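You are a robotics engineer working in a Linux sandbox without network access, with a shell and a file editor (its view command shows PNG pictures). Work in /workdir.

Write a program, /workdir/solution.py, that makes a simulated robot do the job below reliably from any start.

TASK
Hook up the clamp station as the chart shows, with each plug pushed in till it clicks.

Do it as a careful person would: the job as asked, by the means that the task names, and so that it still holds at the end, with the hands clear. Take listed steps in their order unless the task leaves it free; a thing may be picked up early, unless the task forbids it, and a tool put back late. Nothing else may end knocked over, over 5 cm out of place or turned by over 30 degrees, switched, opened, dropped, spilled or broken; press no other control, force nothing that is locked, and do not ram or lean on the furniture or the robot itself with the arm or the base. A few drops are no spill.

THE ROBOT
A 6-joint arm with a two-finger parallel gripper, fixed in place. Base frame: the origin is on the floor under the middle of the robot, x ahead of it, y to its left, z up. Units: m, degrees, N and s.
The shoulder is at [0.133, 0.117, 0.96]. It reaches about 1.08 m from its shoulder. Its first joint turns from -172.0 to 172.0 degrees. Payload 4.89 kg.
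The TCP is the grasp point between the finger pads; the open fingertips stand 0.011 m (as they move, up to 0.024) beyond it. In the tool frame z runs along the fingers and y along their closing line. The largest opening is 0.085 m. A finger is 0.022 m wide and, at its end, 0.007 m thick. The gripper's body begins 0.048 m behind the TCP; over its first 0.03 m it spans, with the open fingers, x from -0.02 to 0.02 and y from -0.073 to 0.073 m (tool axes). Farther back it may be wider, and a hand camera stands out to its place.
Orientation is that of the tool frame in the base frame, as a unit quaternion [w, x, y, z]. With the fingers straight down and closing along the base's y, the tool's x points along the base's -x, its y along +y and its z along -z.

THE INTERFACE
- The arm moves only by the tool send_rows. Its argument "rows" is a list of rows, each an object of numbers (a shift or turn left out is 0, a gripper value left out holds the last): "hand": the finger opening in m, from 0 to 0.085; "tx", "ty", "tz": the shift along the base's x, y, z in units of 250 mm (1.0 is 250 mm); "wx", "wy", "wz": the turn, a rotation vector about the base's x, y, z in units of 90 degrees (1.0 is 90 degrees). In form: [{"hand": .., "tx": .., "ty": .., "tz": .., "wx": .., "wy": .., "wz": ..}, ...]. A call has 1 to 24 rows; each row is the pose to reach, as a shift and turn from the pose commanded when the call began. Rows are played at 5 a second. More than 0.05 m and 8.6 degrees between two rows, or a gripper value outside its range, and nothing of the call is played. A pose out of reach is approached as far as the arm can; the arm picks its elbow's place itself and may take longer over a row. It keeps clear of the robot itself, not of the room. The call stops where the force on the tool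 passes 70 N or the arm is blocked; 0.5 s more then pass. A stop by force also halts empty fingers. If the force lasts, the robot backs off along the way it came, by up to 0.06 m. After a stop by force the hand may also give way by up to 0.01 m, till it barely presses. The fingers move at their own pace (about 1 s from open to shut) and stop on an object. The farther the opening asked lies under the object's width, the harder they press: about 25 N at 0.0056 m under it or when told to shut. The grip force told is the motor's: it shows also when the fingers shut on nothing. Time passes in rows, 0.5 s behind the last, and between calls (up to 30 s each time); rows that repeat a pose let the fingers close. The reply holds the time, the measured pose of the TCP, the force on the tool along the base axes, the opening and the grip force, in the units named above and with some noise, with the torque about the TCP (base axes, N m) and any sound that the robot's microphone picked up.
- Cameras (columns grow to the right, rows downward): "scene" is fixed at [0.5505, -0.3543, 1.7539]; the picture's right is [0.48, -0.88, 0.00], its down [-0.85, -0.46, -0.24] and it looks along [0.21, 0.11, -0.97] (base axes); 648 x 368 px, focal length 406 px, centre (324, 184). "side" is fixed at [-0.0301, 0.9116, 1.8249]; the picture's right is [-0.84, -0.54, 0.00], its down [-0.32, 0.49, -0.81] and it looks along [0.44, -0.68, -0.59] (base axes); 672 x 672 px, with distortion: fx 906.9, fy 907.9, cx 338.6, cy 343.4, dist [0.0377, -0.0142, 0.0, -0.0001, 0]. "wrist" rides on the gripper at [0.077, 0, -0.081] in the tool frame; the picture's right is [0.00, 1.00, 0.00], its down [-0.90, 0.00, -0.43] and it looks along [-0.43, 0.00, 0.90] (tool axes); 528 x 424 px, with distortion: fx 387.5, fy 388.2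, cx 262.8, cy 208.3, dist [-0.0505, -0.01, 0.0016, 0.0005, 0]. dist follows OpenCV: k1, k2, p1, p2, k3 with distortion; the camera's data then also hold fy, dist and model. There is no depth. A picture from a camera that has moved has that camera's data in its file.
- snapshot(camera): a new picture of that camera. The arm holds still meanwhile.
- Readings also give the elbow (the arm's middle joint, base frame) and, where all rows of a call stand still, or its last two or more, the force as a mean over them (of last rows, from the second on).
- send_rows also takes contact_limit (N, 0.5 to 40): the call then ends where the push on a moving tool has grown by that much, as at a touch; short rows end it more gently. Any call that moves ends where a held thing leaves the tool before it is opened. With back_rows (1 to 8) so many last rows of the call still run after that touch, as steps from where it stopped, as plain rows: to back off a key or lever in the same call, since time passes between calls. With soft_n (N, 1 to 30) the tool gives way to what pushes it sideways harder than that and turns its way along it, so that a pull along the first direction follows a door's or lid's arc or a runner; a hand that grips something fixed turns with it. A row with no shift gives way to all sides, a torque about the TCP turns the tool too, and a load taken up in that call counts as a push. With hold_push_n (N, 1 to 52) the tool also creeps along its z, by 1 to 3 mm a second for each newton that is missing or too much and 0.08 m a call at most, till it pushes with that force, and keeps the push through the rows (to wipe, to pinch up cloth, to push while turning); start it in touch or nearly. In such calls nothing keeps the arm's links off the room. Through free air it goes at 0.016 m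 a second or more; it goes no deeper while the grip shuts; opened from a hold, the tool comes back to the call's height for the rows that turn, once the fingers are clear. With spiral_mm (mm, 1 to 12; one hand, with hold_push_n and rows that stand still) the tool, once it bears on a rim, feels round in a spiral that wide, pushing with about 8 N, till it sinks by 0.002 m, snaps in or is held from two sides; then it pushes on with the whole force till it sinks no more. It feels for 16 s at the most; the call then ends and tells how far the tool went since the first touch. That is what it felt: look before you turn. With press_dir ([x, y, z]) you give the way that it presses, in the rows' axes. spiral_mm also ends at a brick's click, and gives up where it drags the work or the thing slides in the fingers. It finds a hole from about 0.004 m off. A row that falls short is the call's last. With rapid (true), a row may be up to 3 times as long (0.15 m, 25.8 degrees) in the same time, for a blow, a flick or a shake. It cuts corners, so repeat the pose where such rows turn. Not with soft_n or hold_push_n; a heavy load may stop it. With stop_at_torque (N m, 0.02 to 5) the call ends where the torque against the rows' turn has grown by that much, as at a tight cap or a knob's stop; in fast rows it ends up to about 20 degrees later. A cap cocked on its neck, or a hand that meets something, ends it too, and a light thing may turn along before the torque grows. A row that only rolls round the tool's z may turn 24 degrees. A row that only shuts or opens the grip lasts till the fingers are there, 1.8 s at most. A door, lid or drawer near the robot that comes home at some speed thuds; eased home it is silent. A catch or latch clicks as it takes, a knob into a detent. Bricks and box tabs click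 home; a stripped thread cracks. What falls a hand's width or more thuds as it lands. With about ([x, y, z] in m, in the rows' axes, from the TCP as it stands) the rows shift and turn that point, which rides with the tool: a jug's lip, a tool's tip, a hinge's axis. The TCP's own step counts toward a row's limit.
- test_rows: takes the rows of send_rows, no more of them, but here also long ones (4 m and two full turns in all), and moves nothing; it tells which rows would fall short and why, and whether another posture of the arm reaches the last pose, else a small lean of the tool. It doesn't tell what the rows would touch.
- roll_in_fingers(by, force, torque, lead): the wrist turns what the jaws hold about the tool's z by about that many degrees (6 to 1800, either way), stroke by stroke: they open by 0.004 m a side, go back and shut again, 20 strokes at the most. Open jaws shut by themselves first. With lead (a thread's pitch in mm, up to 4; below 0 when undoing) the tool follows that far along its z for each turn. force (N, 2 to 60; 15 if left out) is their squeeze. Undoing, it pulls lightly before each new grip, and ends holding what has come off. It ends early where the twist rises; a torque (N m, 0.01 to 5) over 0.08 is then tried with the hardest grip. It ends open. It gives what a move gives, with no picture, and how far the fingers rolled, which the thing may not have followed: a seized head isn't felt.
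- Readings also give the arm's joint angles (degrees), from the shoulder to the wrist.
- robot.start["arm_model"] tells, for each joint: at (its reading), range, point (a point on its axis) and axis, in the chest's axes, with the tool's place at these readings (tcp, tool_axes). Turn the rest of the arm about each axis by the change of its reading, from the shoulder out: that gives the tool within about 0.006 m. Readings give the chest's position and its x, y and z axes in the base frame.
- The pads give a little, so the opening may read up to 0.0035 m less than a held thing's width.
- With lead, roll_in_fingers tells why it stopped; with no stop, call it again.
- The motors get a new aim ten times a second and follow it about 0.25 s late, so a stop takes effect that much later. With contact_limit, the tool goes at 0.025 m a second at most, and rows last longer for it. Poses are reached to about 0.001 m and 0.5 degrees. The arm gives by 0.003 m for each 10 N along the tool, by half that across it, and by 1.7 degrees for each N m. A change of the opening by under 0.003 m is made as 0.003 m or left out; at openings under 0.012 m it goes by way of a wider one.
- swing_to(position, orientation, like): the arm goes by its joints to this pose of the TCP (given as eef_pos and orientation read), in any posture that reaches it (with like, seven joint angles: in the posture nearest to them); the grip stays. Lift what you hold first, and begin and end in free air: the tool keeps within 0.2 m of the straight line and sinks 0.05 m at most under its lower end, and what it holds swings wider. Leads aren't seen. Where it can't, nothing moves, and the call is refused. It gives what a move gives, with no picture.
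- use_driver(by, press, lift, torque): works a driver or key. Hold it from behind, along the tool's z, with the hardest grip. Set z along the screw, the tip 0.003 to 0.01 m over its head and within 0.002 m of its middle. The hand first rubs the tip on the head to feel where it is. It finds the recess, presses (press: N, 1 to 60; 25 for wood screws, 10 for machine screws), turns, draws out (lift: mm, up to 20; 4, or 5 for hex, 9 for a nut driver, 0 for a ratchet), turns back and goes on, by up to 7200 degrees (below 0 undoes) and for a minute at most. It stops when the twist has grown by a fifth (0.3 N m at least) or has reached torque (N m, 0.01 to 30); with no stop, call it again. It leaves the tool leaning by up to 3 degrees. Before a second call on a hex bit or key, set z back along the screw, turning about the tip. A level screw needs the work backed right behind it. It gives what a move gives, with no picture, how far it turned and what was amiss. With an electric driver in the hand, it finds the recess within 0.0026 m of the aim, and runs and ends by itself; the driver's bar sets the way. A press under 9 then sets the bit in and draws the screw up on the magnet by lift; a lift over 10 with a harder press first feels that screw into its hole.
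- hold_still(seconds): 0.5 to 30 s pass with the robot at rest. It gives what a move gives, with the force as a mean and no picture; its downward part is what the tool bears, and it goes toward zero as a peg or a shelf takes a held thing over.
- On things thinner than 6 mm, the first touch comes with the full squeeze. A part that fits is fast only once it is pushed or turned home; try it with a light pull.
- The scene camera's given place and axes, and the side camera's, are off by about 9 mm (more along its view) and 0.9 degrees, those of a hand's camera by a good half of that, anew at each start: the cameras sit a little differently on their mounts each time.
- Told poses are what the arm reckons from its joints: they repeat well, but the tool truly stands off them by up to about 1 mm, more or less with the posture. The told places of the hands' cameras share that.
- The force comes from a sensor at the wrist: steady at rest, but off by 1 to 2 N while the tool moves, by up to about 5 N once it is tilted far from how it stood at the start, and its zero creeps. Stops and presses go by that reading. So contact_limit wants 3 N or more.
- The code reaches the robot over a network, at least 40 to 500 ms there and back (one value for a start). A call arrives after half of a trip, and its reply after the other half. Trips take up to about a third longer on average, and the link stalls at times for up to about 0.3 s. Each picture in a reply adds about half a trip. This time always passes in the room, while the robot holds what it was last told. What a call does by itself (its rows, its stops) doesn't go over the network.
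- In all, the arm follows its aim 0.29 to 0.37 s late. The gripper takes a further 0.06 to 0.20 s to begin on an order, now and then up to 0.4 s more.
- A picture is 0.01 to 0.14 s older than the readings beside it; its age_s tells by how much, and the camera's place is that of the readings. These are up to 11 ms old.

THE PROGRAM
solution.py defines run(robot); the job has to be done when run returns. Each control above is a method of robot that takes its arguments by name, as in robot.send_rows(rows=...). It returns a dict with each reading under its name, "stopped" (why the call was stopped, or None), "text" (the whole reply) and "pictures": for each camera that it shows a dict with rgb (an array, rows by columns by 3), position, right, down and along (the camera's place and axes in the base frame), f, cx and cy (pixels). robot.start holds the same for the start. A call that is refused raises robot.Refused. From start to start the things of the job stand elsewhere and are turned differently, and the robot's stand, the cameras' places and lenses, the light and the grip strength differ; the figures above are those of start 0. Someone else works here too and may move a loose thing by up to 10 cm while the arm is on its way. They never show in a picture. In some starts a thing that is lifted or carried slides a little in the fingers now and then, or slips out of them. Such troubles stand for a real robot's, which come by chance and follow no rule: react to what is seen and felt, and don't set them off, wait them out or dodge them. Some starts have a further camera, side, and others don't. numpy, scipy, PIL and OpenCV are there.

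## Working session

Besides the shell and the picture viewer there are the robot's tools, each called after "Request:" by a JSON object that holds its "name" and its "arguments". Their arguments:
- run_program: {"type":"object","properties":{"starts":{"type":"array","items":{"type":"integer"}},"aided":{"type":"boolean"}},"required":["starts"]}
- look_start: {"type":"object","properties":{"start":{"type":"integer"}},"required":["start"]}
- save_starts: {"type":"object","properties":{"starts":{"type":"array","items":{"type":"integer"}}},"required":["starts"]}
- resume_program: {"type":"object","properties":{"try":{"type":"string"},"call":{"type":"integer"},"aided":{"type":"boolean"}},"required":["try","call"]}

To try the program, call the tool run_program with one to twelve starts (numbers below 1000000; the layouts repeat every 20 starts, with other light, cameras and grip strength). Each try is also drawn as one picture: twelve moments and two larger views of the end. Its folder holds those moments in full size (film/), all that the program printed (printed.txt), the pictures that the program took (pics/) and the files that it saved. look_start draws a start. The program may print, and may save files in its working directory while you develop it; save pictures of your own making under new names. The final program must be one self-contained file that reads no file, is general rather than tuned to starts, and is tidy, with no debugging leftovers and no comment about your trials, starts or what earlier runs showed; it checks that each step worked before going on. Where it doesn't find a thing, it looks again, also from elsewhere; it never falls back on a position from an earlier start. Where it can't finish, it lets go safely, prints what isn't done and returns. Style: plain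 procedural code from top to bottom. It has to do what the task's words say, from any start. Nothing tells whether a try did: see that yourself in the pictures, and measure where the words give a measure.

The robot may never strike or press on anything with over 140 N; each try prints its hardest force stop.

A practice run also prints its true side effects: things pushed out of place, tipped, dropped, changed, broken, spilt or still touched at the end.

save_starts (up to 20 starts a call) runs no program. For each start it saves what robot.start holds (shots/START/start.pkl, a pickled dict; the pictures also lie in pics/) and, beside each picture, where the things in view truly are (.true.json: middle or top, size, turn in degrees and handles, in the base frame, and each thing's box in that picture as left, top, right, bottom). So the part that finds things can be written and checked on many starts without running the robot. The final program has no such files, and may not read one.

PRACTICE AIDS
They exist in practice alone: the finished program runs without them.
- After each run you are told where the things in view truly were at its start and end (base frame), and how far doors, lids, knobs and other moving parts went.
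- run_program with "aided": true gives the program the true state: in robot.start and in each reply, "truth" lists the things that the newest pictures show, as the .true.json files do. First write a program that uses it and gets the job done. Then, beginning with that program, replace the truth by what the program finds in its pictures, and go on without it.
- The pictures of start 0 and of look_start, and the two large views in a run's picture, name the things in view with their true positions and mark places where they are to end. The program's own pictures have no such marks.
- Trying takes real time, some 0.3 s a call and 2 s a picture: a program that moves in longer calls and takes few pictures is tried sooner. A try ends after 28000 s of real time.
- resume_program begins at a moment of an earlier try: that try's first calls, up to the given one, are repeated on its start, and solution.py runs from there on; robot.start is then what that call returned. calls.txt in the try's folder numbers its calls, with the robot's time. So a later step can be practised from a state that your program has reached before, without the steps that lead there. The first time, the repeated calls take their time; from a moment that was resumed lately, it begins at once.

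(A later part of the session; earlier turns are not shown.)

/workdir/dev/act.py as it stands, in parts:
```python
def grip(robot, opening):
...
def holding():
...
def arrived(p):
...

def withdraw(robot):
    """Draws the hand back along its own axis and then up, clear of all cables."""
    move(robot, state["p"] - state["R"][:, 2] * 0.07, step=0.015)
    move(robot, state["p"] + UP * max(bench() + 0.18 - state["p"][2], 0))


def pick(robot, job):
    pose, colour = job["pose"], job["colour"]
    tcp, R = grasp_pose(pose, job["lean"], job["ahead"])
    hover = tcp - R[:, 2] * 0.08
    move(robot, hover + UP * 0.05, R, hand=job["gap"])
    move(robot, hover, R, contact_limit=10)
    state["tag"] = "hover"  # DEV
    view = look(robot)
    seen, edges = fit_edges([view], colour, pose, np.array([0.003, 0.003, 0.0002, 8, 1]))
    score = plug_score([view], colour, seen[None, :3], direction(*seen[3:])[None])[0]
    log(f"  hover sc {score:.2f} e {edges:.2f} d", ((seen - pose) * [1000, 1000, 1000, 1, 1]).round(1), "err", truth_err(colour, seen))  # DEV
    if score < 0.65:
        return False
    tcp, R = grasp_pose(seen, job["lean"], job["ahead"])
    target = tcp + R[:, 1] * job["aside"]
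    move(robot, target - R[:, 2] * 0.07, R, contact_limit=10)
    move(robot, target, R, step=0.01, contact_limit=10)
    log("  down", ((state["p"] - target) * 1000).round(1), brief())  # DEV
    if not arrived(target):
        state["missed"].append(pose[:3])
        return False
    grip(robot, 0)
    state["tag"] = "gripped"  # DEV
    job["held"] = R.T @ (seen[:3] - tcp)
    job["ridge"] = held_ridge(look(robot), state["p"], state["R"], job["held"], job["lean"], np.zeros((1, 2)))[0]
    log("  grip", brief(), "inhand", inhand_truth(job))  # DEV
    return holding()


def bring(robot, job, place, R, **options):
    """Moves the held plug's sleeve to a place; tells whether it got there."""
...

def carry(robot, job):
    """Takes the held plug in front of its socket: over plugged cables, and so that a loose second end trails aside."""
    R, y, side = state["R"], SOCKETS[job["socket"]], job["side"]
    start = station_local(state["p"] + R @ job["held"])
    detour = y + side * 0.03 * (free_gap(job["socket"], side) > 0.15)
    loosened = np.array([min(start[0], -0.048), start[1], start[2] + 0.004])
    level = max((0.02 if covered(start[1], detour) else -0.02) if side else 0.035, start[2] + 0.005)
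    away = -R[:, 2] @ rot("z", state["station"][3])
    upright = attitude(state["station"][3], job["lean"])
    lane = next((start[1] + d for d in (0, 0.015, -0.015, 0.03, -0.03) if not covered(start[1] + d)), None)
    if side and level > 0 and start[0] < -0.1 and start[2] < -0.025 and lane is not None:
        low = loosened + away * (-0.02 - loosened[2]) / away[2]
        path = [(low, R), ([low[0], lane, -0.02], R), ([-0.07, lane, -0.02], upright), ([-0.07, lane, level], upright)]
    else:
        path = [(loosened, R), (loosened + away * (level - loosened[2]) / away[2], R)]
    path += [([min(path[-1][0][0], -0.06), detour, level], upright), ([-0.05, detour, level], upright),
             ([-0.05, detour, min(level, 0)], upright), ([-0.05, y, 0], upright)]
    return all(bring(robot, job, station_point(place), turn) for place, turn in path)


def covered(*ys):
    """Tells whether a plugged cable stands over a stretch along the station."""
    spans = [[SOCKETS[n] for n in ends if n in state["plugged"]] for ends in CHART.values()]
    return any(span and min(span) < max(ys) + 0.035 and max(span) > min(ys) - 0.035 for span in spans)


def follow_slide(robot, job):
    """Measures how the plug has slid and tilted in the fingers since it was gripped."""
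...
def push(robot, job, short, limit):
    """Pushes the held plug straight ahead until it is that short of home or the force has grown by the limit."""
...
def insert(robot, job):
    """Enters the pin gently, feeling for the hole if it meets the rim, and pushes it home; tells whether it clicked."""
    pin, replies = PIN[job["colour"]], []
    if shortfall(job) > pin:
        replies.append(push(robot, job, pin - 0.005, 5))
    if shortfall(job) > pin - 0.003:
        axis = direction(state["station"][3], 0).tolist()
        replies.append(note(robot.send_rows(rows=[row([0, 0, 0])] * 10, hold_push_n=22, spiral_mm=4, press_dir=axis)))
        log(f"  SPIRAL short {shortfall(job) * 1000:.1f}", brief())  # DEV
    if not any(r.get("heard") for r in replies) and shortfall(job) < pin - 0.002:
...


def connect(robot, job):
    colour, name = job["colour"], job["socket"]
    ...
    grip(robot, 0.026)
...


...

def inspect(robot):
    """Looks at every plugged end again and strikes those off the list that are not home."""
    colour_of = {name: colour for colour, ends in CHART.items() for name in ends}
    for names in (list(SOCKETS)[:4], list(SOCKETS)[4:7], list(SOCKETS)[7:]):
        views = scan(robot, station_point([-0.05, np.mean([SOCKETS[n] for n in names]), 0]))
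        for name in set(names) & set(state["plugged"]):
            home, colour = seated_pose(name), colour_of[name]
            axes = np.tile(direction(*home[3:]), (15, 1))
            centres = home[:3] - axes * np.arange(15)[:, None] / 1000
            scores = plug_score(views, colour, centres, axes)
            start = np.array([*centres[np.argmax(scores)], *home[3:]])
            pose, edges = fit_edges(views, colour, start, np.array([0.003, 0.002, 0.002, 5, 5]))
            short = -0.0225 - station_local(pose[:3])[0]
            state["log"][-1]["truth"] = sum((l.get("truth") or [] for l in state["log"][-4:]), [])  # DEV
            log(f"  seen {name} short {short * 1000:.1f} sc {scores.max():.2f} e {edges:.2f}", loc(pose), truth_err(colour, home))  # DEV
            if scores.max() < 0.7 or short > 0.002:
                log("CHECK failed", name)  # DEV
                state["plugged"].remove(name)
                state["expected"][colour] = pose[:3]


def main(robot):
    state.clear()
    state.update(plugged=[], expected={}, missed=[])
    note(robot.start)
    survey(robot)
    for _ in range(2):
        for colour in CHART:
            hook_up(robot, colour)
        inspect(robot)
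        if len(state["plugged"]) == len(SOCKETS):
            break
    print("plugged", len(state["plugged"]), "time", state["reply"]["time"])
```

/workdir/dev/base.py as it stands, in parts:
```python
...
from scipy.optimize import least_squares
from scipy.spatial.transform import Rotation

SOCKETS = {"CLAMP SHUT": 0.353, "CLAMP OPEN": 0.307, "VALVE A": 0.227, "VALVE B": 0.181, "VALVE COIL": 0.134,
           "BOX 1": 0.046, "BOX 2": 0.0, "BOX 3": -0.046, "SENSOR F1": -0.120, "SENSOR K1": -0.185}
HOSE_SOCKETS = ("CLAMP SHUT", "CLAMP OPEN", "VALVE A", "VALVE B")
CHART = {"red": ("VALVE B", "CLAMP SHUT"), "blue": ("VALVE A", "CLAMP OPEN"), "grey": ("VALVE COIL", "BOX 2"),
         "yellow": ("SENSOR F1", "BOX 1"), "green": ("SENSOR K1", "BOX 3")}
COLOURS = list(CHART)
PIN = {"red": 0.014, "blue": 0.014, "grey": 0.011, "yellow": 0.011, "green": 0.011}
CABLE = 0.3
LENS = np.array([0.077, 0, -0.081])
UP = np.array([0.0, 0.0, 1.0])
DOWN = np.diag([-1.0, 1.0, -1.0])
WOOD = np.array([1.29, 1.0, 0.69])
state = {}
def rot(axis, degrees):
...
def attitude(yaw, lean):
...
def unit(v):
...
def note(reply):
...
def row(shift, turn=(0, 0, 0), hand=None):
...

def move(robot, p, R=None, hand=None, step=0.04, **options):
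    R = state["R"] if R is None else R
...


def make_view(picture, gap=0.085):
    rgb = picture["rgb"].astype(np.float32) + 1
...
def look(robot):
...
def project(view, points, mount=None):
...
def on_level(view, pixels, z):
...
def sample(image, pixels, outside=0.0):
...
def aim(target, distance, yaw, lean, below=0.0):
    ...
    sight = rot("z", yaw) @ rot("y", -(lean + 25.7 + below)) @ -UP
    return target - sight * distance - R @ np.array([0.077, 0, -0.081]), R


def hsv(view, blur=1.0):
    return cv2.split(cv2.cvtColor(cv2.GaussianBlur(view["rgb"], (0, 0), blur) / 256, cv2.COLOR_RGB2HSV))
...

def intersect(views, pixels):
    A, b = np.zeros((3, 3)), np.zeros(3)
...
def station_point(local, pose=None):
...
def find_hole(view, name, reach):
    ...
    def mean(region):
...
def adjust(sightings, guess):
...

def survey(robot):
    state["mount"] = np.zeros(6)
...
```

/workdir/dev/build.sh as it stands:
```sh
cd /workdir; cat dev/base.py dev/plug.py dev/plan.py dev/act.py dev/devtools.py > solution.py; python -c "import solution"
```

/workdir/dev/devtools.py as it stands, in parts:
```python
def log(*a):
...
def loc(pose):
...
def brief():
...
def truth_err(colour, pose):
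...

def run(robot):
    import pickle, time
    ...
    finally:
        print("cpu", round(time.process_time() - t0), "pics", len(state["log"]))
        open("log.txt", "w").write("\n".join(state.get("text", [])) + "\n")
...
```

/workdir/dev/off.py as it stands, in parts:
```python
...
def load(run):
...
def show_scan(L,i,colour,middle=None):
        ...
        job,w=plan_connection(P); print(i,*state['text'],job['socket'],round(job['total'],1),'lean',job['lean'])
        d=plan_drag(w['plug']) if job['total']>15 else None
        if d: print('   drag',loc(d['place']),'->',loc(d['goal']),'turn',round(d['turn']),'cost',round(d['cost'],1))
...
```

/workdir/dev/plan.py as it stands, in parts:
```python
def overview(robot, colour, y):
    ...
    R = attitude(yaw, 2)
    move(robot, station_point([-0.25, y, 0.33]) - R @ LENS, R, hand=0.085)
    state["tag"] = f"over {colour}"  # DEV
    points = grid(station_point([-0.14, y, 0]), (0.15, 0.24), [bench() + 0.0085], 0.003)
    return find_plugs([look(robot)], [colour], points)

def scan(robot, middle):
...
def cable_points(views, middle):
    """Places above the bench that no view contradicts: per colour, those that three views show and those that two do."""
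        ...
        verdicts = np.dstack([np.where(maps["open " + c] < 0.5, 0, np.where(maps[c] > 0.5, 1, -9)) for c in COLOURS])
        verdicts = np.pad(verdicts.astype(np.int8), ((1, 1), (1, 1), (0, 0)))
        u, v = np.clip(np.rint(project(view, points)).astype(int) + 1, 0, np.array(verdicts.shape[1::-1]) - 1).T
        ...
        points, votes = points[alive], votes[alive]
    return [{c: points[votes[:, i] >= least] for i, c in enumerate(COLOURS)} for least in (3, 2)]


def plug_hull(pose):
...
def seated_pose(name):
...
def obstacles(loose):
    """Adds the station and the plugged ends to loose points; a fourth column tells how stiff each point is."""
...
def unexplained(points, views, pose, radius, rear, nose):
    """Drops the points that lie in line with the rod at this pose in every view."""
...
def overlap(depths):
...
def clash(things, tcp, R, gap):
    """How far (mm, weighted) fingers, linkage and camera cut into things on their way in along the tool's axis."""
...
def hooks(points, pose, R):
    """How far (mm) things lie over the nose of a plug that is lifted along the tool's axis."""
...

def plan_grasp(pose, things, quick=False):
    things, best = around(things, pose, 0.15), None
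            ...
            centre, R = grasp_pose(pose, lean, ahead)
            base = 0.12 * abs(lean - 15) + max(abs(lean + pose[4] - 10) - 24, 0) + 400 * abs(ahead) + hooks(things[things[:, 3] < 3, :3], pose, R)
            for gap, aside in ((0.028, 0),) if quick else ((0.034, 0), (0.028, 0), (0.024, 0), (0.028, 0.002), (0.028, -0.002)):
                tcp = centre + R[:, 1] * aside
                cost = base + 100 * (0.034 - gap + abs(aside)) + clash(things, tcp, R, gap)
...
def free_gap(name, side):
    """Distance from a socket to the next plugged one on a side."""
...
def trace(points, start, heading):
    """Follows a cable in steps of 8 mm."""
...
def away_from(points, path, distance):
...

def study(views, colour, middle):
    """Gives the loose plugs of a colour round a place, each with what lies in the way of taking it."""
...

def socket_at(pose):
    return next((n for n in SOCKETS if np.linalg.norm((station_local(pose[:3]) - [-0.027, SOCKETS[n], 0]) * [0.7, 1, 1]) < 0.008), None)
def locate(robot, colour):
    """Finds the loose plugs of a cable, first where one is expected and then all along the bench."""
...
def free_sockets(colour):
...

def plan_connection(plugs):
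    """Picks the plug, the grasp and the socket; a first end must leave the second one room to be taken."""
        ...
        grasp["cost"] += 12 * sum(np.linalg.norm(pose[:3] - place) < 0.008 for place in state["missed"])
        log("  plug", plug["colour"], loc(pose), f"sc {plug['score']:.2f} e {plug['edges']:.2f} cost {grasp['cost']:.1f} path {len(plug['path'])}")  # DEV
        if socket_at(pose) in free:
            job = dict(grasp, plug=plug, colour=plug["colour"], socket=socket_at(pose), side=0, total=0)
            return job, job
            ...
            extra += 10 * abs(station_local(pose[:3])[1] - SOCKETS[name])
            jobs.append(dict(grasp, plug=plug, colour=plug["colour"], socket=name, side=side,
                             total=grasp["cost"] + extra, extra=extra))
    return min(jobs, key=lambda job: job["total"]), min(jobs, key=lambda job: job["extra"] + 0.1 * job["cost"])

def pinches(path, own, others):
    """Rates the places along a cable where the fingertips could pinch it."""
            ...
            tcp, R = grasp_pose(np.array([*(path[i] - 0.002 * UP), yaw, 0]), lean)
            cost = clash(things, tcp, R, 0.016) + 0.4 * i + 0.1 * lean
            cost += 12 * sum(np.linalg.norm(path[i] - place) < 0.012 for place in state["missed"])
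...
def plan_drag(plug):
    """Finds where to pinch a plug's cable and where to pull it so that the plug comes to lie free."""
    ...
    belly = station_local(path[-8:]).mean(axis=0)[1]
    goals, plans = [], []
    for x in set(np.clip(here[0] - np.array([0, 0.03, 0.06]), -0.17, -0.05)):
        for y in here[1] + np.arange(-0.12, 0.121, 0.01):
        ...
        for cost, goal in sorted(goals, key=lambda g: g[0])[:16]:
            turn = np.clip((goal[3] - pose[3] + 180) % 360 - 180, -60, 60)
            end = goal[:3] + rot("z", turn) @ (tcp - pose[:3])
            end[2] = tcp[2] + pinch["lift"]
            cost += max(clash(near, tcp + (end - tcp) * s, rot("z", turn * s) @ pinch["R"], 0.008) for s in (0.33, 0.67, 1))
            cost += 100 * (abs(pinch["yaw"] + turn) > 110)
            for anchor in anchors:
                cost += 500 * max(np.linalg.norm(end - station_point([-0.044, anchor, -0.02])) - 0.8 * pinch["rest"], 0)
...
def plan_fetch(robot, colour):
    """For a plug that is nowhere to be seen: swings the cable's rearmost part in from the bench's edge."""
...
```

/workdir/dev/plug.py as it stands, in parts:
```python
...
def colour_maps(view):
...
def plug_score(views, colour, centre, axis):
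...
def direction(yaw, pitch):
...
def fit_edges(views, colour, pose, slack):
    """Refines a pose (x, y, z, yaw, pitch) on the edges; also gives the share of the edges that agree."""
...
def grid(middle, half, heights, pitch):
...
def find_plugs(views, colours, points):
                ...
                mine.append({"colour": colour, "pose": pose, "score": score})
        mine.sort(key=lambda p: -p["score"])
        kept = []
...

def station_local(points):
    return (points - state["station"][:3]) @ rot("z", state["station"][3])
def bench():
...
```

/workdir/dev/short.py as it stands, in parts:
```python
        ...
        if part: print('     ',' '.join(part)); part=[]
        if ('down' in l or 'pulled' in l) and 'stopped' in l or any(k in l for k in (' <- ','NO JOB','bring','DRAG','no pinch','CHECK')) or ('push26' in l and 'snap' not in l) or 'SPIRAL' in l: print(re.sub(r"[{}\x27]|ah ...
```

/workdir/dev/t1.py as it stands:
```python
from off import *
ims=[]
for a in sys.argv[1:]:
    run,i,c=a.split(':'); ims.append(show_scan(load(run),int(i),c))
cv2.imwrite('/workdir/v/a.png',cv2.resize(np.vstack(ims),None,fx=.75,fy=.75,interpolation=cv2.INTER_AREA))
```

```bash
cd /workdir; mkdir -p old; cp -r dev old/dev011; python - <<'E'
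import re
def sub(path, old, new):
    s=open(path).read(); assert s.count(old)==1,(path,old[:60],s.count(old)); open(path,'w').write(s.replace(old,new))
def between(path, a, b, new):
    s=open(path).read(); i=s.index(a); j=s.index(b,i) if b else len(s); open(path,'w').write(s[:i]+new+s[j:])

between('dev/base.py','def move(','def make_view','''def wrap(degrees):
    return (degrees + 180) % 360 - 180


def wrist_turn(p, R):
    """About how far the last joint stands from the middle of its range with the tool at this pose."""
    return wrap(np.degrees(np.arctan2(-R[0, 1], R[1, 1]) - np.arctan2(p[1], p[0])) + 15)


def move(robot, p, R=None, hand=None, step=0.04, **options):
    """Moves the TCP in a straight line; a wide turn goes the way round that the wrist allows."""
    R = state["R"] if R is None else R
    swing = wrist_turn(p, R) - wrist_turn(state["p"], state["R"])
    legs = [((p + state["p"]) / 2, rot("z", swing / 2) @ state["R"])] * int(abs(swing) > 120) + [(p, R)]
    for place, attitude_there in legs:
        for _ in range(4):
            shift = place - state["p"]
            turn = Rotation.from_matrix(attitude_there @ state["R"].T).as_rotvec()
            n = int(max(np.linalg.norm(shift) / step, np.degrees(np.linalg.norm(turn)) / 8)) + 1
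            parts = [i / n for i in range(1, n + 1)] + [1.0]
            reply = note(robot.send_rows(rows=[row(shift * s, turn * s, hand) for s in parts[:24]], **options))
            if reply["stopped"]:
                return reply
            if len(parts) <= 24:
                break
    return reply


''')
between('dev/base.py','def survey(',None,'''def sight_box(robot, y):
    """Looks down on the bench and then slantwise at the yellow junction box; gives the box's place."""
    move(robot, np.array([0.6, y, 1.25]), attitude(0, 0), hand=0.085)
    above = look(robot)
    first = junction_box(above)
    if first is None:
        return None
    move(robot, *aim(on_level(above, first, 0.8)[0] - [0, 0.04, 0], 0.36, 0, 30))
    slanted = look(robot)
    second = junction_box(slanted)
    return None if second is None else intersect([above, slanted], [first, second])


def survey(robot):
    """Measures the station's pose and the camera's mount from the socket holes; tells whether they fit."""
    for y in (-0.17, 0.08, -0.4, 0.3):
        state["mount"] = np.zeros(6)
        box = sight_box(robot, y)
        if box is None or not 0.7 < box[2] < 0.9:
            continue
        guess = np.array([box[0] - 0.041, box[1], box[2] + 0.003, 0])
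        state["station"], sightings = guess.copy(), []
        for along, distance, yaw, lean in SURVEY:
            move(robot, *aim(station_point([0, along, 0]), distance, yaw, lean))
            view = look(robot)
            holes = {name: find_hole(view, name, 0.012) for name in SOCKETS}
            sightings += [(view, name, pixel) for name, pixel in holes.items() if pixel is not None]
            errors = adjust(sightings, guess)
        log("survey", len(errors), np.median(errors).round(2), errors.max().round(2), state["mount"].round(4), state["station"].round(4))  # DEV
        if np.sum(errors < 0.8) >= max(20, 0.7 * len(errors)):
            return True
    return False


''')
between('dev/base.py','def hsv(','def intersect','''def junction_box(view):
    """The middle of the largest broad yellow patch."""
    hue, sat, val = cv2.split(cv2.cvtColor(cv2.GaussianBlur(view["rgb"], (0, 0), 1.0) / 256, cv2.COLOR_RGB2HSV))
    mask = ((hue > 41) & (hue < 62) & (sat > 0.68) & (val > 0.15)).astype(np.uint8)
    mask = cv2.morphologyEx(mask, cv2.MORPH_CLOSE, np.ones((5, 5), np.uint8))
    mask = cv2.morphologyEx(mask, cv2.MORPH_OPEN, cv2.getStructuringElement(cv2.MORPH_ELLIPSE, (17, 17)))
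    count, _, stats, centres = cv2.connectedComponentsWithStats(mask)
    return centres[1 + np.argmax(stats[1:, 4])] if count > 1 else None


''')
sub('dev/base.py','CABLE = 0.3\n','''CABLE = 0.3
SURVEY = [(0, 0.24, 0, 25), (-0.12, 0.24, -35, 25), (-0.05, 0.24, 35, 20), (0, 0.24, 0, 5),
          (0.1, 0.22, 0, 40), (0.15, 0.24, -35, 20), (0.22, 0.24, 35, 25), (0.27, 0.24, 0, 5)]
''')
sub('dev/base.py','R @ np.array([0.077, 0, -0.081]), R','R @ LENS, R')

between('dev/plug.py','        mine.sort(','def station_local','''        plugs += distinct(mine)[:3]
    return plugs


def distinct(plugs):
    """Keeps the best of each group of finds that lie at one place."""
    kept = []
    for plug in sorted(plugs, key=lambda p: -p["score"]):
        if all(np.linalg.norm(plug["pose"][:3] - other["pose"][:3]) > 0.014 for other in kept):
            kept.append(plug)
    return kept


''')

sub('dev/plan.py','return find_plugs([look(robot)], [colour], points)','return find_plugs([look(robot)], [colour], points)[:2]')
sub('dev/plan.py','''def plan_grasp(pose, things, quick=False):''','''def awkward(tcp, R):
    """A cost for poses beyond the arm's reach or the wrist's range, or with the camera over the station."""
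    stretch = np.linalg.norm((tcp - R[:, 2] * 0.242)[:2] - [0.06, 0]) - 0.905
    return 1500 * max(stretch, 0) + 1000 * max(station_local(tcp + R @ LENS)[0] + 0.02, 0) + 100 * (abs(wrist_turn(tcp, R)) > 162)


def plan_grasp(pose, things, quick=False):''')
sub('dev/plan.py','''            base = 0.12 * abs(lean - 15) + max(abs(lean + pose[4] - 10) - 24, 0) + 400 * abs(ahead) + hooks(things[things[:, 3] < 3, :3], pose, R)
''','''            base = 0.12 * abs(lean - 15) + max(abs(lean + pose[4] - 10) - 24, 0) + 400 * abs(ahead)
            base += awkward(centre, R) + hooks(things[things[:, 3] < 3, :3], pose, R)
''')
between('dev/plan.py','def study(','def socket_at','''def lying_on(views, colour, path, cables):
    """The loose cables that hide a stretch of this one from above."""
    line = np.vstack([np.linspace(a, b, 8, endpoint=False) for a, b in zip(path, path[1:])] + [path[-1:]])
    steep = sorted(views, key=lambda view: view["R"][2, 2])[:2]
    found = []
    for other in COLOURS:
        if other != colour and len(free_sockets(other)) == 2 and len(cables[other]):
            hidden = np.linalg.norm(line[:, None] - cables[other], axis=2).min(axis=1) < 0.009
            counts = []
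            for view in steep:
                maps, pixels = colour_maps(view), project(view, line)[None]
                counts.append(np.sum(hidden & (sample(maps[other], pixels) > 0.5) & (sample(maps[colour], pixels) < 0.3)))
            if min(counts) >= 2 and sum(counts) >= 6:
                found.append(other)
    return found


def study(views, colour, middle):
    """Gives the loose plugs of a colour round a place, each with what lies in the way of taking it."""
    points = grid(middle, (0.08, 0.1), bench() + np.arange(0.0085, 0.08, 0.004), 0.004)
    plugs = find_plugs(views, COLOURS, points)
    for plug in plugs:
        plug["pose"], edges = fit_edges(views, plug["colour"], plug["pose"], np.array([0.003] * 3 + [10, 10]))
        plug["score"] += edges / 4
    plugs = distinct([p for p in plugs if p["score"] > 0.85])
    cables, faint = cable_points(views, middle)
    for plug in plugs:
        cables = {c: unexplained(cables[c], views, plug["pose"], 0.0115, 0.012, 0.027) for c in COLOURS}
    mine = [p for p in plugs if p["colour"] == colour and socket_at(p["pose"]) not in state["plugged"]]
    for plug in mine:
        axis = direction(*plug["pose"][3:])
        plug["own"] = unexplained(cables[colour], views, plug["pose"], 0.009, 0.04, 0)
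        plug["path"] = trace(faint[colour], plug["pose"][:3] - axis * 0.022, -axis)
        plug["under"] = lying_on(views, colour, plug["path"], cables)
        plug["others"] = np.vstack([cables[c] for c in COLOURS if c != colour]
                                   + [plug_hull(p["pose"]) for p in plugs if p is not plug])
        plug["loops"] = np.vstack([cables[c] for c in COLOURS if not free_sockets(c)] + [np.zeros((0, 3))])
    state["study"] = dict(views=views, cables=cables, plugs=plugs, middle=middle)  # DEV
    return mine[:len(free_sockets(colour))]


''')
sub('dev/plan.py','''f"sc {plug['score']:.2f} e {plug['edges']:.2f} cost {grasp['cost']:.1f} path {len(plug['path'])}")''','''f"sc {plug['score']:.2f} cost {grasp['cost']:.1f} path {len(plug['path'])}", plug["under"] or "")''')
between('dev/plan.py','def plan_connection','        log("  plug"','''def rate_grasp(plug):
    """The best grasp of a plug; places where the hand has not got down before cost more."""
    grasp = plan_grasp(plug["pose"], obstacles(np.vstack([plug["own"], plug["others"]])))
    grasp["cost"] += 12 * sum(np.linalg.norm(plug["pose"][:3] - place) < 0.008 for place in state["missed"])
    return dict(grasp, plug=plug, colour=plug["colour"])


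def plan_connection(plugs):
    """Picks the plug and the socket so that a first end leaves the second one room to be taken.

    Gives the best job as things lie, and the one that would be best if its plug lay free.
    """
    jobs = []
    for plug in plugs:
        pose, free, grasp = plug["pose"], free_sockets(plug["colour"]), rate_grasp(plug)
''')
sub('dev/plan.py','job = dict(grasp, plug=plug, colour=plug["colour"], socket=socket_at(pose), side=0, total=0)','job = dict(grasp, socket=socket_at(pose), side=0, total=0)')
sub('dev/plan.py','''            jobs.append(dict(grasp, plug=plug, colour=plug["colour"], socket=name, side=side,
                             total=grasp["cost"] + extra, extra=extra))''','''            jobs.append(dict(grasp, socket=name, side=side, total=grasp["cost"] + extra, extra=extra))''')
sub('dev/plan.py','''def pinches(''','''def plan_aside(plugs, limit):
    """Plans to lay a loose cable down beyond a place along the station: hoses go to the left, leads to the right."""
    way = outward(plugs[0]["colour"])
    jobs = []
    for plug in plugs:
        grasp, here = rate_grasp(plug), station_local(plug["pose"][:3])[1]
        leading = all(way * station_local(p["pose"][:3])[1] <= way * here for p in plugs)
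        still = obstacles(plug["others"][away_mask(plug["others"], np.array([p["pose"][:3] for p in plugs]), 0.037)])
        for beyond in (0, 0.015, 0.03):
            y = np.clip(way * (max(way * limit + 0.075 * leading, way * here + 0.03) + beyond), -0.29, 0.5)
            places = [station_point([-0.07, y - way * back, -0.0435]) for back in (0, 0.06 if leading else -0.06)]
            crowding = sum(plan_grasp(np.array([*p, state["station"][3], 0]), still, quick=True)["cost"] for p in places)
            jobs.append(dict(grasp, y=y, side=-way if leading else way,
                             total=grasp["cost"] + 0.2 * crowding + 100 * beyond + 10 * (not leading)))
    return min(jobs, key=lambda job: job["total"])


def outward(colour):
    return 1 if CHART[colour][0] in HOSE_SOCKETS else -1


def pinches(''')
sub('dev/plan.py','''still = obstacles(plug["others"][away_mask(plug["others"], np.array([p["pose"][:3] for p in plugs]), 0.037)])''','''still = obstacles(away_from(plug["others"], np.array([p["pose"][:3] for p in plugs]), 0.037))''')
sub('dev/plan.py','cost = clash(things, tcp, R, 0.016) + 0.4 * i + 0.1 * lean','cost = clash(things, tcp, R, 0.016) + awkward(tcp, R) + 0.4 * i + 0.1 * lean')
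sub('dev/plan.py','np.clip(here[0] - np.array([0, 0.03, 0.06]), -0.17, -0.05)','np.clip(here[0] - np.array([0, 0.03, 0.06]), -0.14, -0.045)')
sub('dev/plan.py','''            turn = np.clip((goal[3] - pose[3] + 180) % 360 - 180, -60, 60)
''','''            turn = np.clip(wrap(goal[3] - pose[3]), -60, 60)
''')
sub('dev/plan.py','''            cost += max(clash(near, tcp + (end - tcp) * s, rot("z", turn * s) @ pinch["R"], 0.008) for s in (0.33, 0.67, 1))
            cost += 100 * (abs(pinch["yaw"] + turn) > 110)
''','''            sweep = [(tcp + (end - tcp) * s, rot("z", turn * s) @ pinch["R"]) for s in np.arange(1, 10) / 9]
            cost += max(clash(near, *at, 0.008) for at in sweep[2::3]) + awkward(*sweep[-1])
            cost += 60 * np.linalg.norm(end - tcp) * np.mean([clash(loops, *at, 0.008) for at in sweep])
''')
sub('dev/plan.py','''    goals, plans = [], []
''','''    loops = np.column_stack([plug["loops"], np.ones(len(plug["loops"]))])
    goals, plans = [], []
''')

between('dev/act.py','def withdraw','def pick','''def withdraw(robot):
    """Draws the hand out from among the cables, trying other ways where it catches on one."""
    back, across = -state["R"][:, 2], state["R"][:, 1]
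    for way in (back, UP, unit(UP + 0.4 * across), unit(UP - 0.4 * across), unit(2 * UP - back), back, UP):
        rise = bench() + 0.13 - state["p"][2]
        if rise < 0.003 or not move(robot, state["p"] + way * rise / way[2], step=0.015, contact_limit=8)["stopped"]:
            break
        log("  CAUGHT", loc(state["p"]), brief())  # DEV
        move(robot, state["p"] - way * 0.008, step=0.004, contact_limit=8)
    move(robot, state["p"] + UP * max(bench() + 0.18 - state["p"][2], 0), step=0.02)


''')
between('dev/act.py','def carry','def covered','''def carry(robot, job, goal, detour):
    """Takes the held plug to a place before the station: over plugged cables, and so that a loose second end trails aside."""
    R, (x, y, z), first = state["R"], goal, job["side"] != 0
    start = station_local(state["p"] + R @ job["held"])
    loosened = np.array([min(start[0], -0.048), start[1], start[2] + 0.004])
    level = max((0.02 if covered(start[1], detour) else -0.02) if first else 0.035, start[2] + 0.005)
    away = -R[:, 2] @ rot("z", state["station"][3])
    upright = attitude(state["station"][3], job["lean"])
    lane = next((start[1] + d for d in (0, 0.015, -0.015, 0.03, -0.03) if not covered(start[1] + d)), None)
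    if first and level > 0 and start[0] < -0.1 and start[2] < -0.025 and lane is not None:
        low = loosened + away * (-0.02 - loosened[2]) / away[2]
        path = [(low, R), ([low[0], lane, -0.02], R), ([-0.07, lane, -0.02], upright)]
        level = 0.02 if covered(lane, detour) else -0.02
        path.append(([-0.07, lane, level], upright))
    else:
        path = [(loosened, R), (loosened + away * (level - loosened[2]) / away[2], R)]
    path += [([min(path[-1][0][0], x - 0.01), detour, level], upright), ([x, detour, level], upright),
             ([x, detour, min(level, z)], upright), (goal, upright)]
    return all(bring(robot, job, station_point(place), turn) for place, turn in path)


''')
sub('dev/act.py','replies.append(push(robot, job, pin - 0.005, 5))','replies.append(push(robot, job, pin - 0.005, 7))')
between('dev/act.py','def connect','def inspect','''def let_go(robot, job):
    """Opens the fingers, with a plug that is in no socket first lowered to the bench; gives the plug's place."""
    place = state["p"] + state["R"][:, 2] * 0.02
    local = station_local(place)
    if holding() and local[0] < -0.04 and local[2] > -0.038:
        bring(robot, job, station_point([local[0], local[1], -0.042]), state["R"])
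    grip(robot, max(min(state["reply"]["finger_gap"], job["gap"]), 0.026))
    withdraw(robot)
    return place


def connect(robot, job):
    """Takes a plug and pushes it into its socket, or pushes home one that already sticks in it."""
    colour, name = job["colour"], job["socket"]
    y, upright = SOCKETS[name], attitude(state["station"][3], job["lean"])
    log(f"{name} <- {colour}", loc(job["pose"]), {k: round(float(job[k]), 3) for k in ("cost", "total", "lean", "ahead", "gap", "side")})  # DEV
    done = pick(robot, job)
    if done and socket_at(job["pose"]) == name:
        bring(robot, job, station_point([station_local(job["pose"][:3])[0], y, 0]), upright)
        done = insert(robot, job)
    elif done:
        done = carry(robot, job, [-0.05, y, 0], y + job["side"] * 0.03 * (free_gap(name, job["side"]) > 0.15))
        if done:
            follow_slide(robot, job)
            front = station_point([-0.0275 - PIN[colour], y, 0.001])
            done = bring(robot, job, front, attitude(state["station"][3], job["lean"])) and insert(robot, job)
    place = let_go(robot, job)
    if done:
        state["plugged"].append(name)
        place = station_point([-0.04, y + 0.06 * job["side"], 0])
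    if not done or job["side"]:
        state["expected"][colour] = place


def lay_aside(robot, job):
    """Moves a loose cable along the bench by one of its plugs."""
    log("ASIDE", job["colour"], loc(job["pose"]), f"to {job['y']:.3f} cost {job['cost']:.1f} total {job['total']:.1f}")  # DEV
    if pick(robot, job):
        carry(robot, job, [-0.07, job["y"], -0.042], job["y"])
    state["expected"][job["colour"]] = let_go(robot, job) + direction(state["station"][3] + 90, 0) * 0.03 * job["side"]


def drag(robot, colour, plan):
    """Pinches a cable and pulls it so that its plug comes out into the open."""
    tcp, R, turned = plan["tcp"], plan["R"], rot("z", plan["turn"]) @ plan["R"]
    log("DRAG", colour, "->", plan["goal"] is not None and loc(plan["goal"]), "at", loc(plan["place"]), "to", loc(plan["end"]), f"turn {plan['turn']:.0f} cost {plan['cost']:.1f}")  # DEV
    move(robot, tcp - R[:, 2] * 0.08 + UP * 0.05, R, hand=0.016)
    move(robot, tcp - R[:, 2] * 0.08, R, contact_limit=8)
    state["tag"] = "draghover"; look(robot)  # DEV
    move(robot, tcp + R[:, 2] * 0.0015, R, step=0.01, contact_limit=8)
    log("  down", ((state["p"] - tcp) * 1000).round(1), brief())  # DEV
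    if arrived(tcp) and 0.002 < grip(robot, 0) < 0.008:
        above = np.array([*plan["end"][:2], tcp[2] + plan["lift"]])
        for place, turn in ((tcp + UP * plan["lift"], R), (above, turned), (plan["end"], turned)):
            start = state["p"]
            if not arrived(place) and move(robot, place, turn, step=0.005, contact_limit=6)["stopped"]:
                log("  pulled STOP", ((state["p"] - plan["end"]) * 1000).round(1), brief())  # DEV
                move(robot, state["p"] + np.clip(start - state["p"], -0.012, 0.012), step=0.004, contact_limit=8)
                break
        state["tag"] = "dragged"; look(robot)  # DEV
        if plan["goal"] is not None:
            state["expected"][colour] = plan["goal"]
    else:
        log("  no pinch", brief())  # DEV
        state["missed"].append(plan["place"])
    grip(robot, 0.016)
    withdraw(robot)


def uncover(robot, plugs):
    """Moves a loose cable that lies across these plugs' cable off it; tells whether it tried."""
    colour = plugs[0]["colour"]
    for other in sum((plug["under"] for plug in plugs), []):
        way = outward(other)
        extent = station_local(np.vstack([plug["path"] for plug in plugs]))[:, 1]
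        upper = locate(robot, other)
        job = plan_aside(upper, way * (max(way * extent) + 0.03)) if upper else None
        if job and job["cost"] < 20:
            lay_aside(robot, job)
            state["expected"][colour] = np.mean([plug["pose"][:3] for plug in plugs], axis=0)
            return True
    return False


def make_room(robot, plugs, wanted):
    """Brings the wanted plug out into the open, by the cable's other plug or by the cable; tells whether it tried."""
    colour = wanted["colour"]
    if len(plugs) == 2:
        way = outward(colour)
        job = plan_aside(plugs, way * max((way * SOCKETS[name] + 0.05 for name in state["plugged"]), default=-1))
        if job["total"] < 10:
            lay_aside(robot, job)
            return True
    plan = plan_drag(wanted["plug"])
    if plan is None or plan["cost"] > 45:
        return False
    state["expected"][colour] = wanted["pose"][:3]
    drag(robot, colour, plan)
    return True


def hook_up(robot, colour):
    """Connects both ends of a cable, looking anew after each step."""
    uncovered = moved = lost = 0
    for _ in range(12):
        if not free_sockets(colour) or lost > 3:
            return
        plugs = locate(robot, colour)
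        if not plugs:
            log("NO JOB", colour)  # DEV
            lost += 1
            plan = plan_fetch(robot, colour)
            if plan:
                drag(robot, colour, plan)
            continue
        job, wanted = plan_connection(plugs)
        if uncovered < 2 and uncover(robot, plugs):
            uncovered += 1
        elif moved < 4 and job["total"] > 15 + 3 * moved and wanted["cost"] > 8 and make_room(robot, plugs, wanted):
            moved += 1
        elif job["cost"] < 45:
            connect(robot, job)
        else:
            return


''')
between('dev/act.py','def inspect',None,'''def inspect(robot):
    """Looks at every plugged end again and strikes those off the list that are not home."""
    colour_of = {name: colour for colour, ends in CHART.items() for name in ends}
    seen = {}
    for names in (list(SOCKETS)[:4], list(SOCKETS)[4:7], list(SOCKETS)[7:]):
        views = scan(robot, station_point([-0.05, np.mean([SOCKETS[n] for n in names]), 0]))
        for name in (n for n in names if n in state["plugged"]):
            home, colour = seated_pose(name), colour_of[name]
            axes = np.tile(direction(*home[3:]), (15, 1))
            centres = home[:3] - axes * np.arange(15)[:, None] / 1000
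            scores = plug_score(views, colour, centres, axes)
            start = np.array([*centres[np.argmax(scores)], *home[3:]])
            pose, edges = fit_edges(views, colour, start, np.array([0.003, 0.002, 0.002, 5, 5]))
            seen[name] = -0.0225 - station_local(pose[:3])[0] if scores.max() + edges / 4 > 0.8 else 0.02
            log(f"  seen {name} short {seen[name] * 1000:.1f} sc {scores.max():.2f} e {edges:.2f}", loc(pose), truth_err(colour, home))  # DEV
    usual = np.clip(np.median([0, *seen.values()]), -0.001, 0.001)
    for name, short in seen.items():
        if short - usual > 0.0011:
            log("CHECK failed", name)  # DEV
            state["plugged"].remove(name)
            state["expected"][colour_of[name]] = seated_pose(name)[:3]


def run(robot):
    state.clear()
    state.update(plugged=[], expected={}, missed=[])
    note(robot.start)
    try:
        if not survey(robot):
            print("Not done: the station's sockets were not found, nothing is connected.")
            return
        for _ in range(3):
            for colour in CHART:
                hook_up(robot, colour)
            inspect(robot)
            if len(state["plugged"]) == len(SOCKETS):
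                print("Done: all ten plugs are home.")
                return
    except robot.Refused as refusal:
        print("The robot refused a call:", refusal)
        grip(robot, 0.026)
        withdraw(robot)
    print("Not done:", ", ".join(f"{colour} plug into {name}" for colour in CHART for name in free_sockets(colour)))
''')
sub('dev/devtools.py','def run(robot):','main = run\n\n\ndef run(robot):')
sub('dev/devtools.py','"pics", len(state["log"]))','"pics", len(state["log"]), "time", state["reply"]["time"])')
sub('dev/short.py',"'bring','DRAG'","'bring','DRAG','ASIDE','CAUGHT'")
sub('dev/off.py','''        d=plan_drag''','''        d=plan_drag''')
E
sh dev/build.sh; cd dev; python t1.py 011_start4:42:blue 011_start6:69:yellow 011_start6:12:red
```

```text
42 [0|0]   plug blue [-25, 291, 8, 27, 0] sc 1.22 cost 22.1 path 17  VALVE A 22.7 lean 30
   drag [-74, 267, 7] -> [-45, 231, 9] turn -27 cost 27.7
69 [0|0]   plug yellow [-102, -83, 8, 29, 0] sc 1.24 cost 14.2 path 20 ['green'] [0|0]   plug yellow [-119, -6, 8, 30, -1] sc 1.23 cost 7.4 path 20  SENSOR F1 11.5 lean 22
12 [0|0]   plug red [-63, 152, 8, 1, -1] sc 1.24 cost 0.0 path 20  [0|0]   plug red [-57, 80, 9, 1, 0] sc 1.24 cost 0.0 path 20  VALVE B 1.0 lean 15
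```

```bash
cd /workdir/dev; cat > t4.py <<'E'
from off import *
import time
for run in sys.argv[1:]:
    L=load(run); out=[]
    for i,l in enumerate(L):
        if l['tag'] and l['tag'].startswith('over') and i+4<len(L) and L[i+1]['tag']=='scan' and L[i+4]['tag']=='scan':
            c=l['tag'][5:]; ex=L[i+1]['extra']; state['plugged']=ex['plugged']
            if len(free_sockets(c))<2: continue
            P=study([view(L,k) for k in range(i+1,i+5)],c,ex['middle'])
            out.append(f"{i}:{c}{len(P)}{sum((p['under'] for p in P),[]) or ''}")
    print(run,*out)
E
python t4.py 011_start19 011_start4 011_start2 010_start1 & python t4.py 011_start0 011_start7 010_start3 010_start5; wait; python - <<'E'
from off import *
L=load('011_start4'); ex=L[42]['extra']; state['plugged']=ex['plugged']
plug=study([view(L,k) for k in range(42,46)],'blue',ex['middle'])[0]
pose,path=plug['pose'],plug['path']
print([ (loc(p['place']),round(p['cost'],1)) for p in pinches(path, plug["own"], np.vstack([plug["others"], plug_hull(pose)]))][::2])
still = obstacles(np.vstack([plug["others"], away_from(plug["own"], path, 0.011)]))
print([round(plan_grasp(np.array([*station_point([-0.04,y,-0.0435]),0,0]),still,True)['cost'],1) for y in np.arange(.2,.29,.01)])
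print(station_local(path[-8:]).mean(axis=0))
E
```

```text
011_start0 10:red2 27:blue2['grey'] 44:grey2 68:yellow2 85:green2
011_start7 10:red2 33:blue2 50:grey2 67:yellow2 84:green2
010_start3
010_start5
011_start19 10:red2 33:blue2 50:grey2['yellow', 'yellow'] 80:yellow1 119:green2
011_start4 10:red2 33:blue2['grey'] 72:grey2['yellow'] 89:yellow2 118:green2 157:red2
011_start2 10:red2 27:blue2['grey', 'grey'] 55:grey2 72:yellow2 89:green2
010_start1
[([-59, 274, 8], np.float64(24.5)), ([-66, 270, 7], np.float64(21.9)), ([-74, 267, 7], np.float64(17.3)), ([-81, 264, 6], np.float64(16.5)), ([-88, 260, 5], np.float64(20.8)), ([-95, 256, 5], np.float64(21.8)), ([-102, 252, 5], np.float64(22.8)), ([-109, 248, 4], np.float64(11.1)), ([-116, 245, 4], np.float64(11.2)), ([-124, 243, 4], np.float64(16.8)), ([-133, 243, 5], np.float64(20.6)), ([-141, 243, 6], np.float64(24.6)), ([-149, 244, 7], np.float64(32.7))]
[np.float64(35.1), np.float64(18.7), np.float64(12.0), np.float64(4.1), np.float64(0.6), np.float64(0.6), np.float64(12.6), np.float64(21.7), np.float64(26.3)]
[-0.13641507  0.24568206 -0.04544381]
```

```bash
cd /workdir/dev; python t1.py 011_start4:42:blue 011_start4:73:grey 011_start2:28:blue >/dev/null; python - <<'E'
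import cv2; im=cv2.imread('/workdir/v/a.png'); w=im.shape[1]//5
import numpy as np
cv2.imwrite('/workdir/v/a.png',np.hstack([im[:,w:3*w],im[:,4*w:]]))
E
```

```text
(no output)
```

View /workdir/v/a.png

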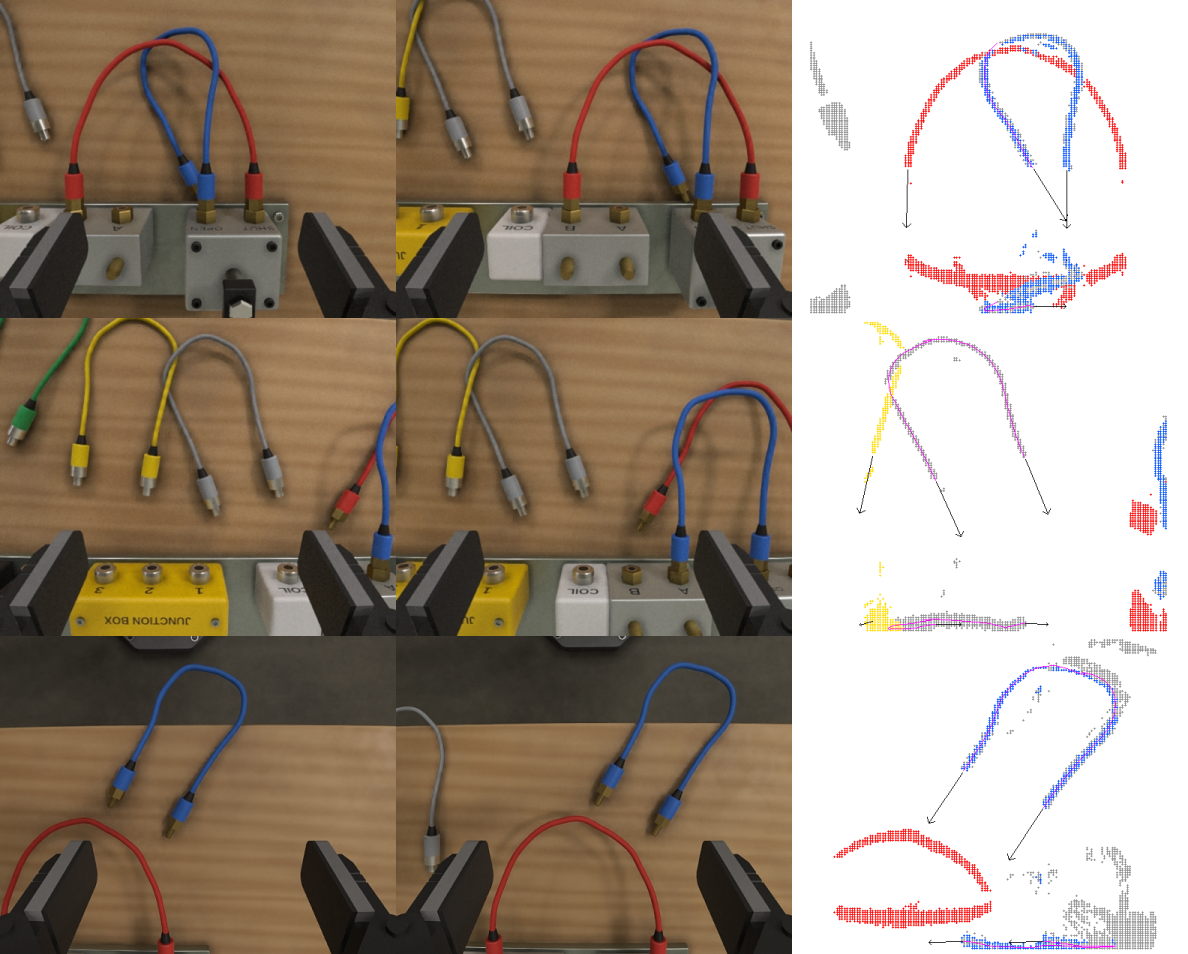

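```bash
cd /workdir/dev; python - <<'E'
from off import *
from scipy.spatial import cKDTree
L=load('011_start4'); ex=L[42]['extra']; state['plugged']=ex['plugged']
V=[view(L,k) for k in range(42,46)]
plug=study(V,'blue',ex['middle'])[0]
C=state['study']['cables']
for c in C:
    P=C[c]
    if not len(P): continue
    n=cKDTree(P).query_ball_point(P,0.0061,return_length=True)
    l=station_local(P)*1000+[0,0,52]
    m=(abs(l[:,0]+80)<30)&(abs(l[:,1]-262)<28)&(l[:,2]>14)
    print(c,len(P),np.percentile(n,[2,10,25,50]),m.sum(), sorted(n[m])[::3], l[m][::6].round().astype(int).tolist())
E
```

```text
red 1871 [15. 26. 36. 46.] 0 [] []
blue 1403 [12. 24. 33. 39.] 1 [np.int64(16)] [[-50, 279, 14]]
grey 1615 [ 3.  7. 42. 67.] 5 [np.int64(1), np.int64(2)] [[-94, 259, 14]]
```

```bash
cd /workdir; cat > dev/ed.py <<'E'
def sub(path, old, new):
    s=open(path).read(); assert s.count(old)==1,(path,old[:60],s.count(old)); open(path,'w').write(s.replace(old,new))
def between(path, a, b, new):
    s=open(path).read(); i=s.index(a); j=s.index(b,i) if b else len(s); open(path,'w').write(s[:i]+new+s[j:])
E
PYTHONPATH=dev python - <<'E'
from ed import *
sub('dev/base.py','from scipy.spatial.transform','from scipy.spatial import cKDTree\nfrom scipy.spatial.transform')
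sub('dev/plan.py','''        verdicts = np.pad(''','''        floor = cv2.morphologyEx(np.maximum(maps["grey"], maps["dark"]), cv2.MORPH_OPEN, np.ones((35, 35))) > 0.3
        verdicts[cv2.dilate(floor.astype(np.uint8), np.ones((13, 13))) > 0, COLOURS.index("grey")] = 0
        verdicts = np.pad(''')
sub('dev/plan.py','''    return [{c: points[votes[:, i] >= least] for i, c in enumerate(COLOURS)} for least in (3, 2)]
''','''    return [{c: dense(points[votes[:, i] >= least]) for i, c in enumerate(COLOURS)} for least in (3, 2)]


def dense(points):
    return points[cKDTree(points).query_ball_point(points, 0.0061, return_length=True) >= 8]
''')
E
sh dev/build.sh; cd dev;  python t4.py 011_start19 011_start4 011_start2 & python t4.py 011_start0 011_start7 011_start6;  wait; python t1.py 011_start4:42:blue 011_start2:28:blue 011_start6:77:yellow 011_start19:59:grey
```

```text
011_start19 10:red2 33:blue2 50:grey2['yellow', 'yellow'] 80:yellow1 119:green2
011_start4 10:red2 33:blue2['grey'] 72:grey2['yellow'] 89:yellow2 118:green2 157:red2
011_start2 10:red2 27:blue2 55:grey2 72:yellow2 89:green2
011_start0 10:red2 27:blue2['grey'] 44:grey2 68:yellow2 85:green2
011_start7 10:red2 33:blue2 50:grey2 67:yellow2 84:green2
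011_start6 11:red2 28:blue2['grey'] 45:grey2 68:yellow2['green'] 110:green2 127:green1 139:green0 162:green0 181:green0 200:green0 219:green0 238:green0 283:green1
42 [0|0]   plug blue [-25, 291, 8, 27, 0] sc 1.22 cost 22.1 path 17  VALVE A 22.7 lean 30
   drag [-81, 264, 6] -> [-45, 241, 9] turn -27 cost 4.8
28 [0|0]   plug blue [-198, 307, 9, -29, 0] sc 1.24 cost 0.6 path 20  [0|0]   plug blue [-163, 370, 9, -29, 0] sc 1.24 cost 0.0 path 20  CLAMP OPEN 2.6 lean 15
77 [0|0]   plug yellow [-75, -95, 9, 15, 0] sc 1.21 cost 27.1 path 14 ['green'] BOX 1 28.5 lean 10
   drag [-120, -105, 7] -> [-135, -55, 9] turn -15 cost 27.7
59 [0|0]   plug grey [-76, -9, 9, -66, 0] sc 1.12 cost 31.9 path 13  VALVE COIL 33.3 lean 30
   drag [-93, 25, 9] -> [-136, 81, 9] turn 60 cost 14.5
```

```bash
cd /workdir/dev; python t1.py 011_start4:34:blue 011_start0:28:blue 011_start6:29:blue >/dev/null; python - <<'E'
import cv2; im=cv2.imread('/workdir/v/a.png'); w=im.shape[1]//5
import numpy as np
cv2.imwrite('/workdir/v/a.png',cv2.resize(np.hstack([im[:,w:2*w],im[:,4*w:]]),None,fx=.9,fy=.9))
E
```

```text
(no output)
```

View /workdir/v/a.png

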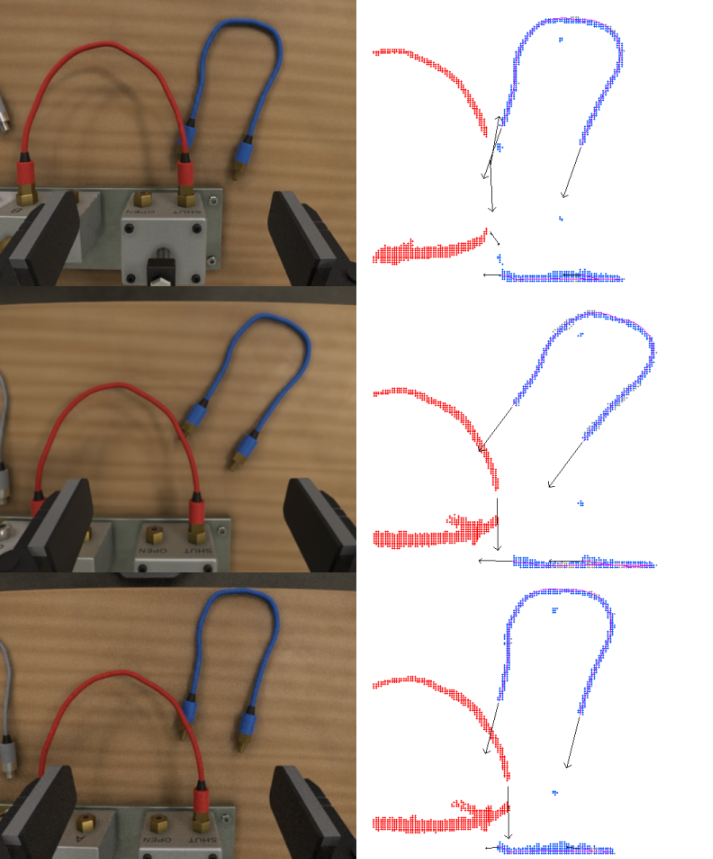

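```bash
cd /workdir; PYTHONPATH=dev python - <<'E'
from ed import *
sub('dev/plan.py','''            hidden = np.linalg.norm(line[:, None] - cables[other], axis=2).min(axis=1) < 0.009
''','''            hidden = cKDTree(cables[other]).query_ball_point(line, 0.01, return_length=True) >= 20
''')
between('dev/plug.py','def distinct','def station_local','''def distinct(plugs):
    """Keeps the best of each group of finds that would overlap."""
    kept, cores = [], np.full((1, 3), 9.0)
    for plug in sorted(plugs, key=lambda p: -p["score"]):
        core = plug["pose"][:3] + np.outer([-0.012, -0.004, 0.004, 0.012], direction(*plug["pose"][3:]))
        if np.linalg.norm(core[:, None] - cores, axis=2).min() > 0.011:
            kept.append(plug)
            cores = np.vstack([cores, core])
    return kept


''')
E
sh dev/build.sh; cd dev;  python t4.py 011_start19 011_start4 & python t4.py 011_start0 011_start6;  wait; python - <<'E'
from off import *
L=load('011_start4'); ex=L[34]['extra']; state['plugged']=ex['plugged']
V=[view(L,k) for k in range(34,38)]
study(V,'blue',ex['middle'])
print([(p['colour'],loc(p['pose']),round(p['score'],2)) for p in state['study']['plugs']])
E
```

```text
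011_start19 10:red2 33:blue2 50:grey2['yellow', 'yellow'] 80:yellow1 119:green2
011_start4 10:red2 33:blue2 72:grey2['yellow'] 89:yellow2 118:green2 157:red2
011_start0 10:red2 27:blue2 44:grey2 68:yellow2 85:green2
011_start6 11:red2 28:blue2 45:grey2 68:yellow2['green'] 110:green2 127:green1 139:green0 162:green0 181:green0 200:green0 219:green0 238:green0 283:green1
[('blue', [-36, 425, 9, -16, 0], np.float32(1.25)), ('red', [-22, 352, 52, 2, 0], np.float32(1.2)), ('blue', [-56, 356, 9, -16, 0], np.float32(1.19))]
```

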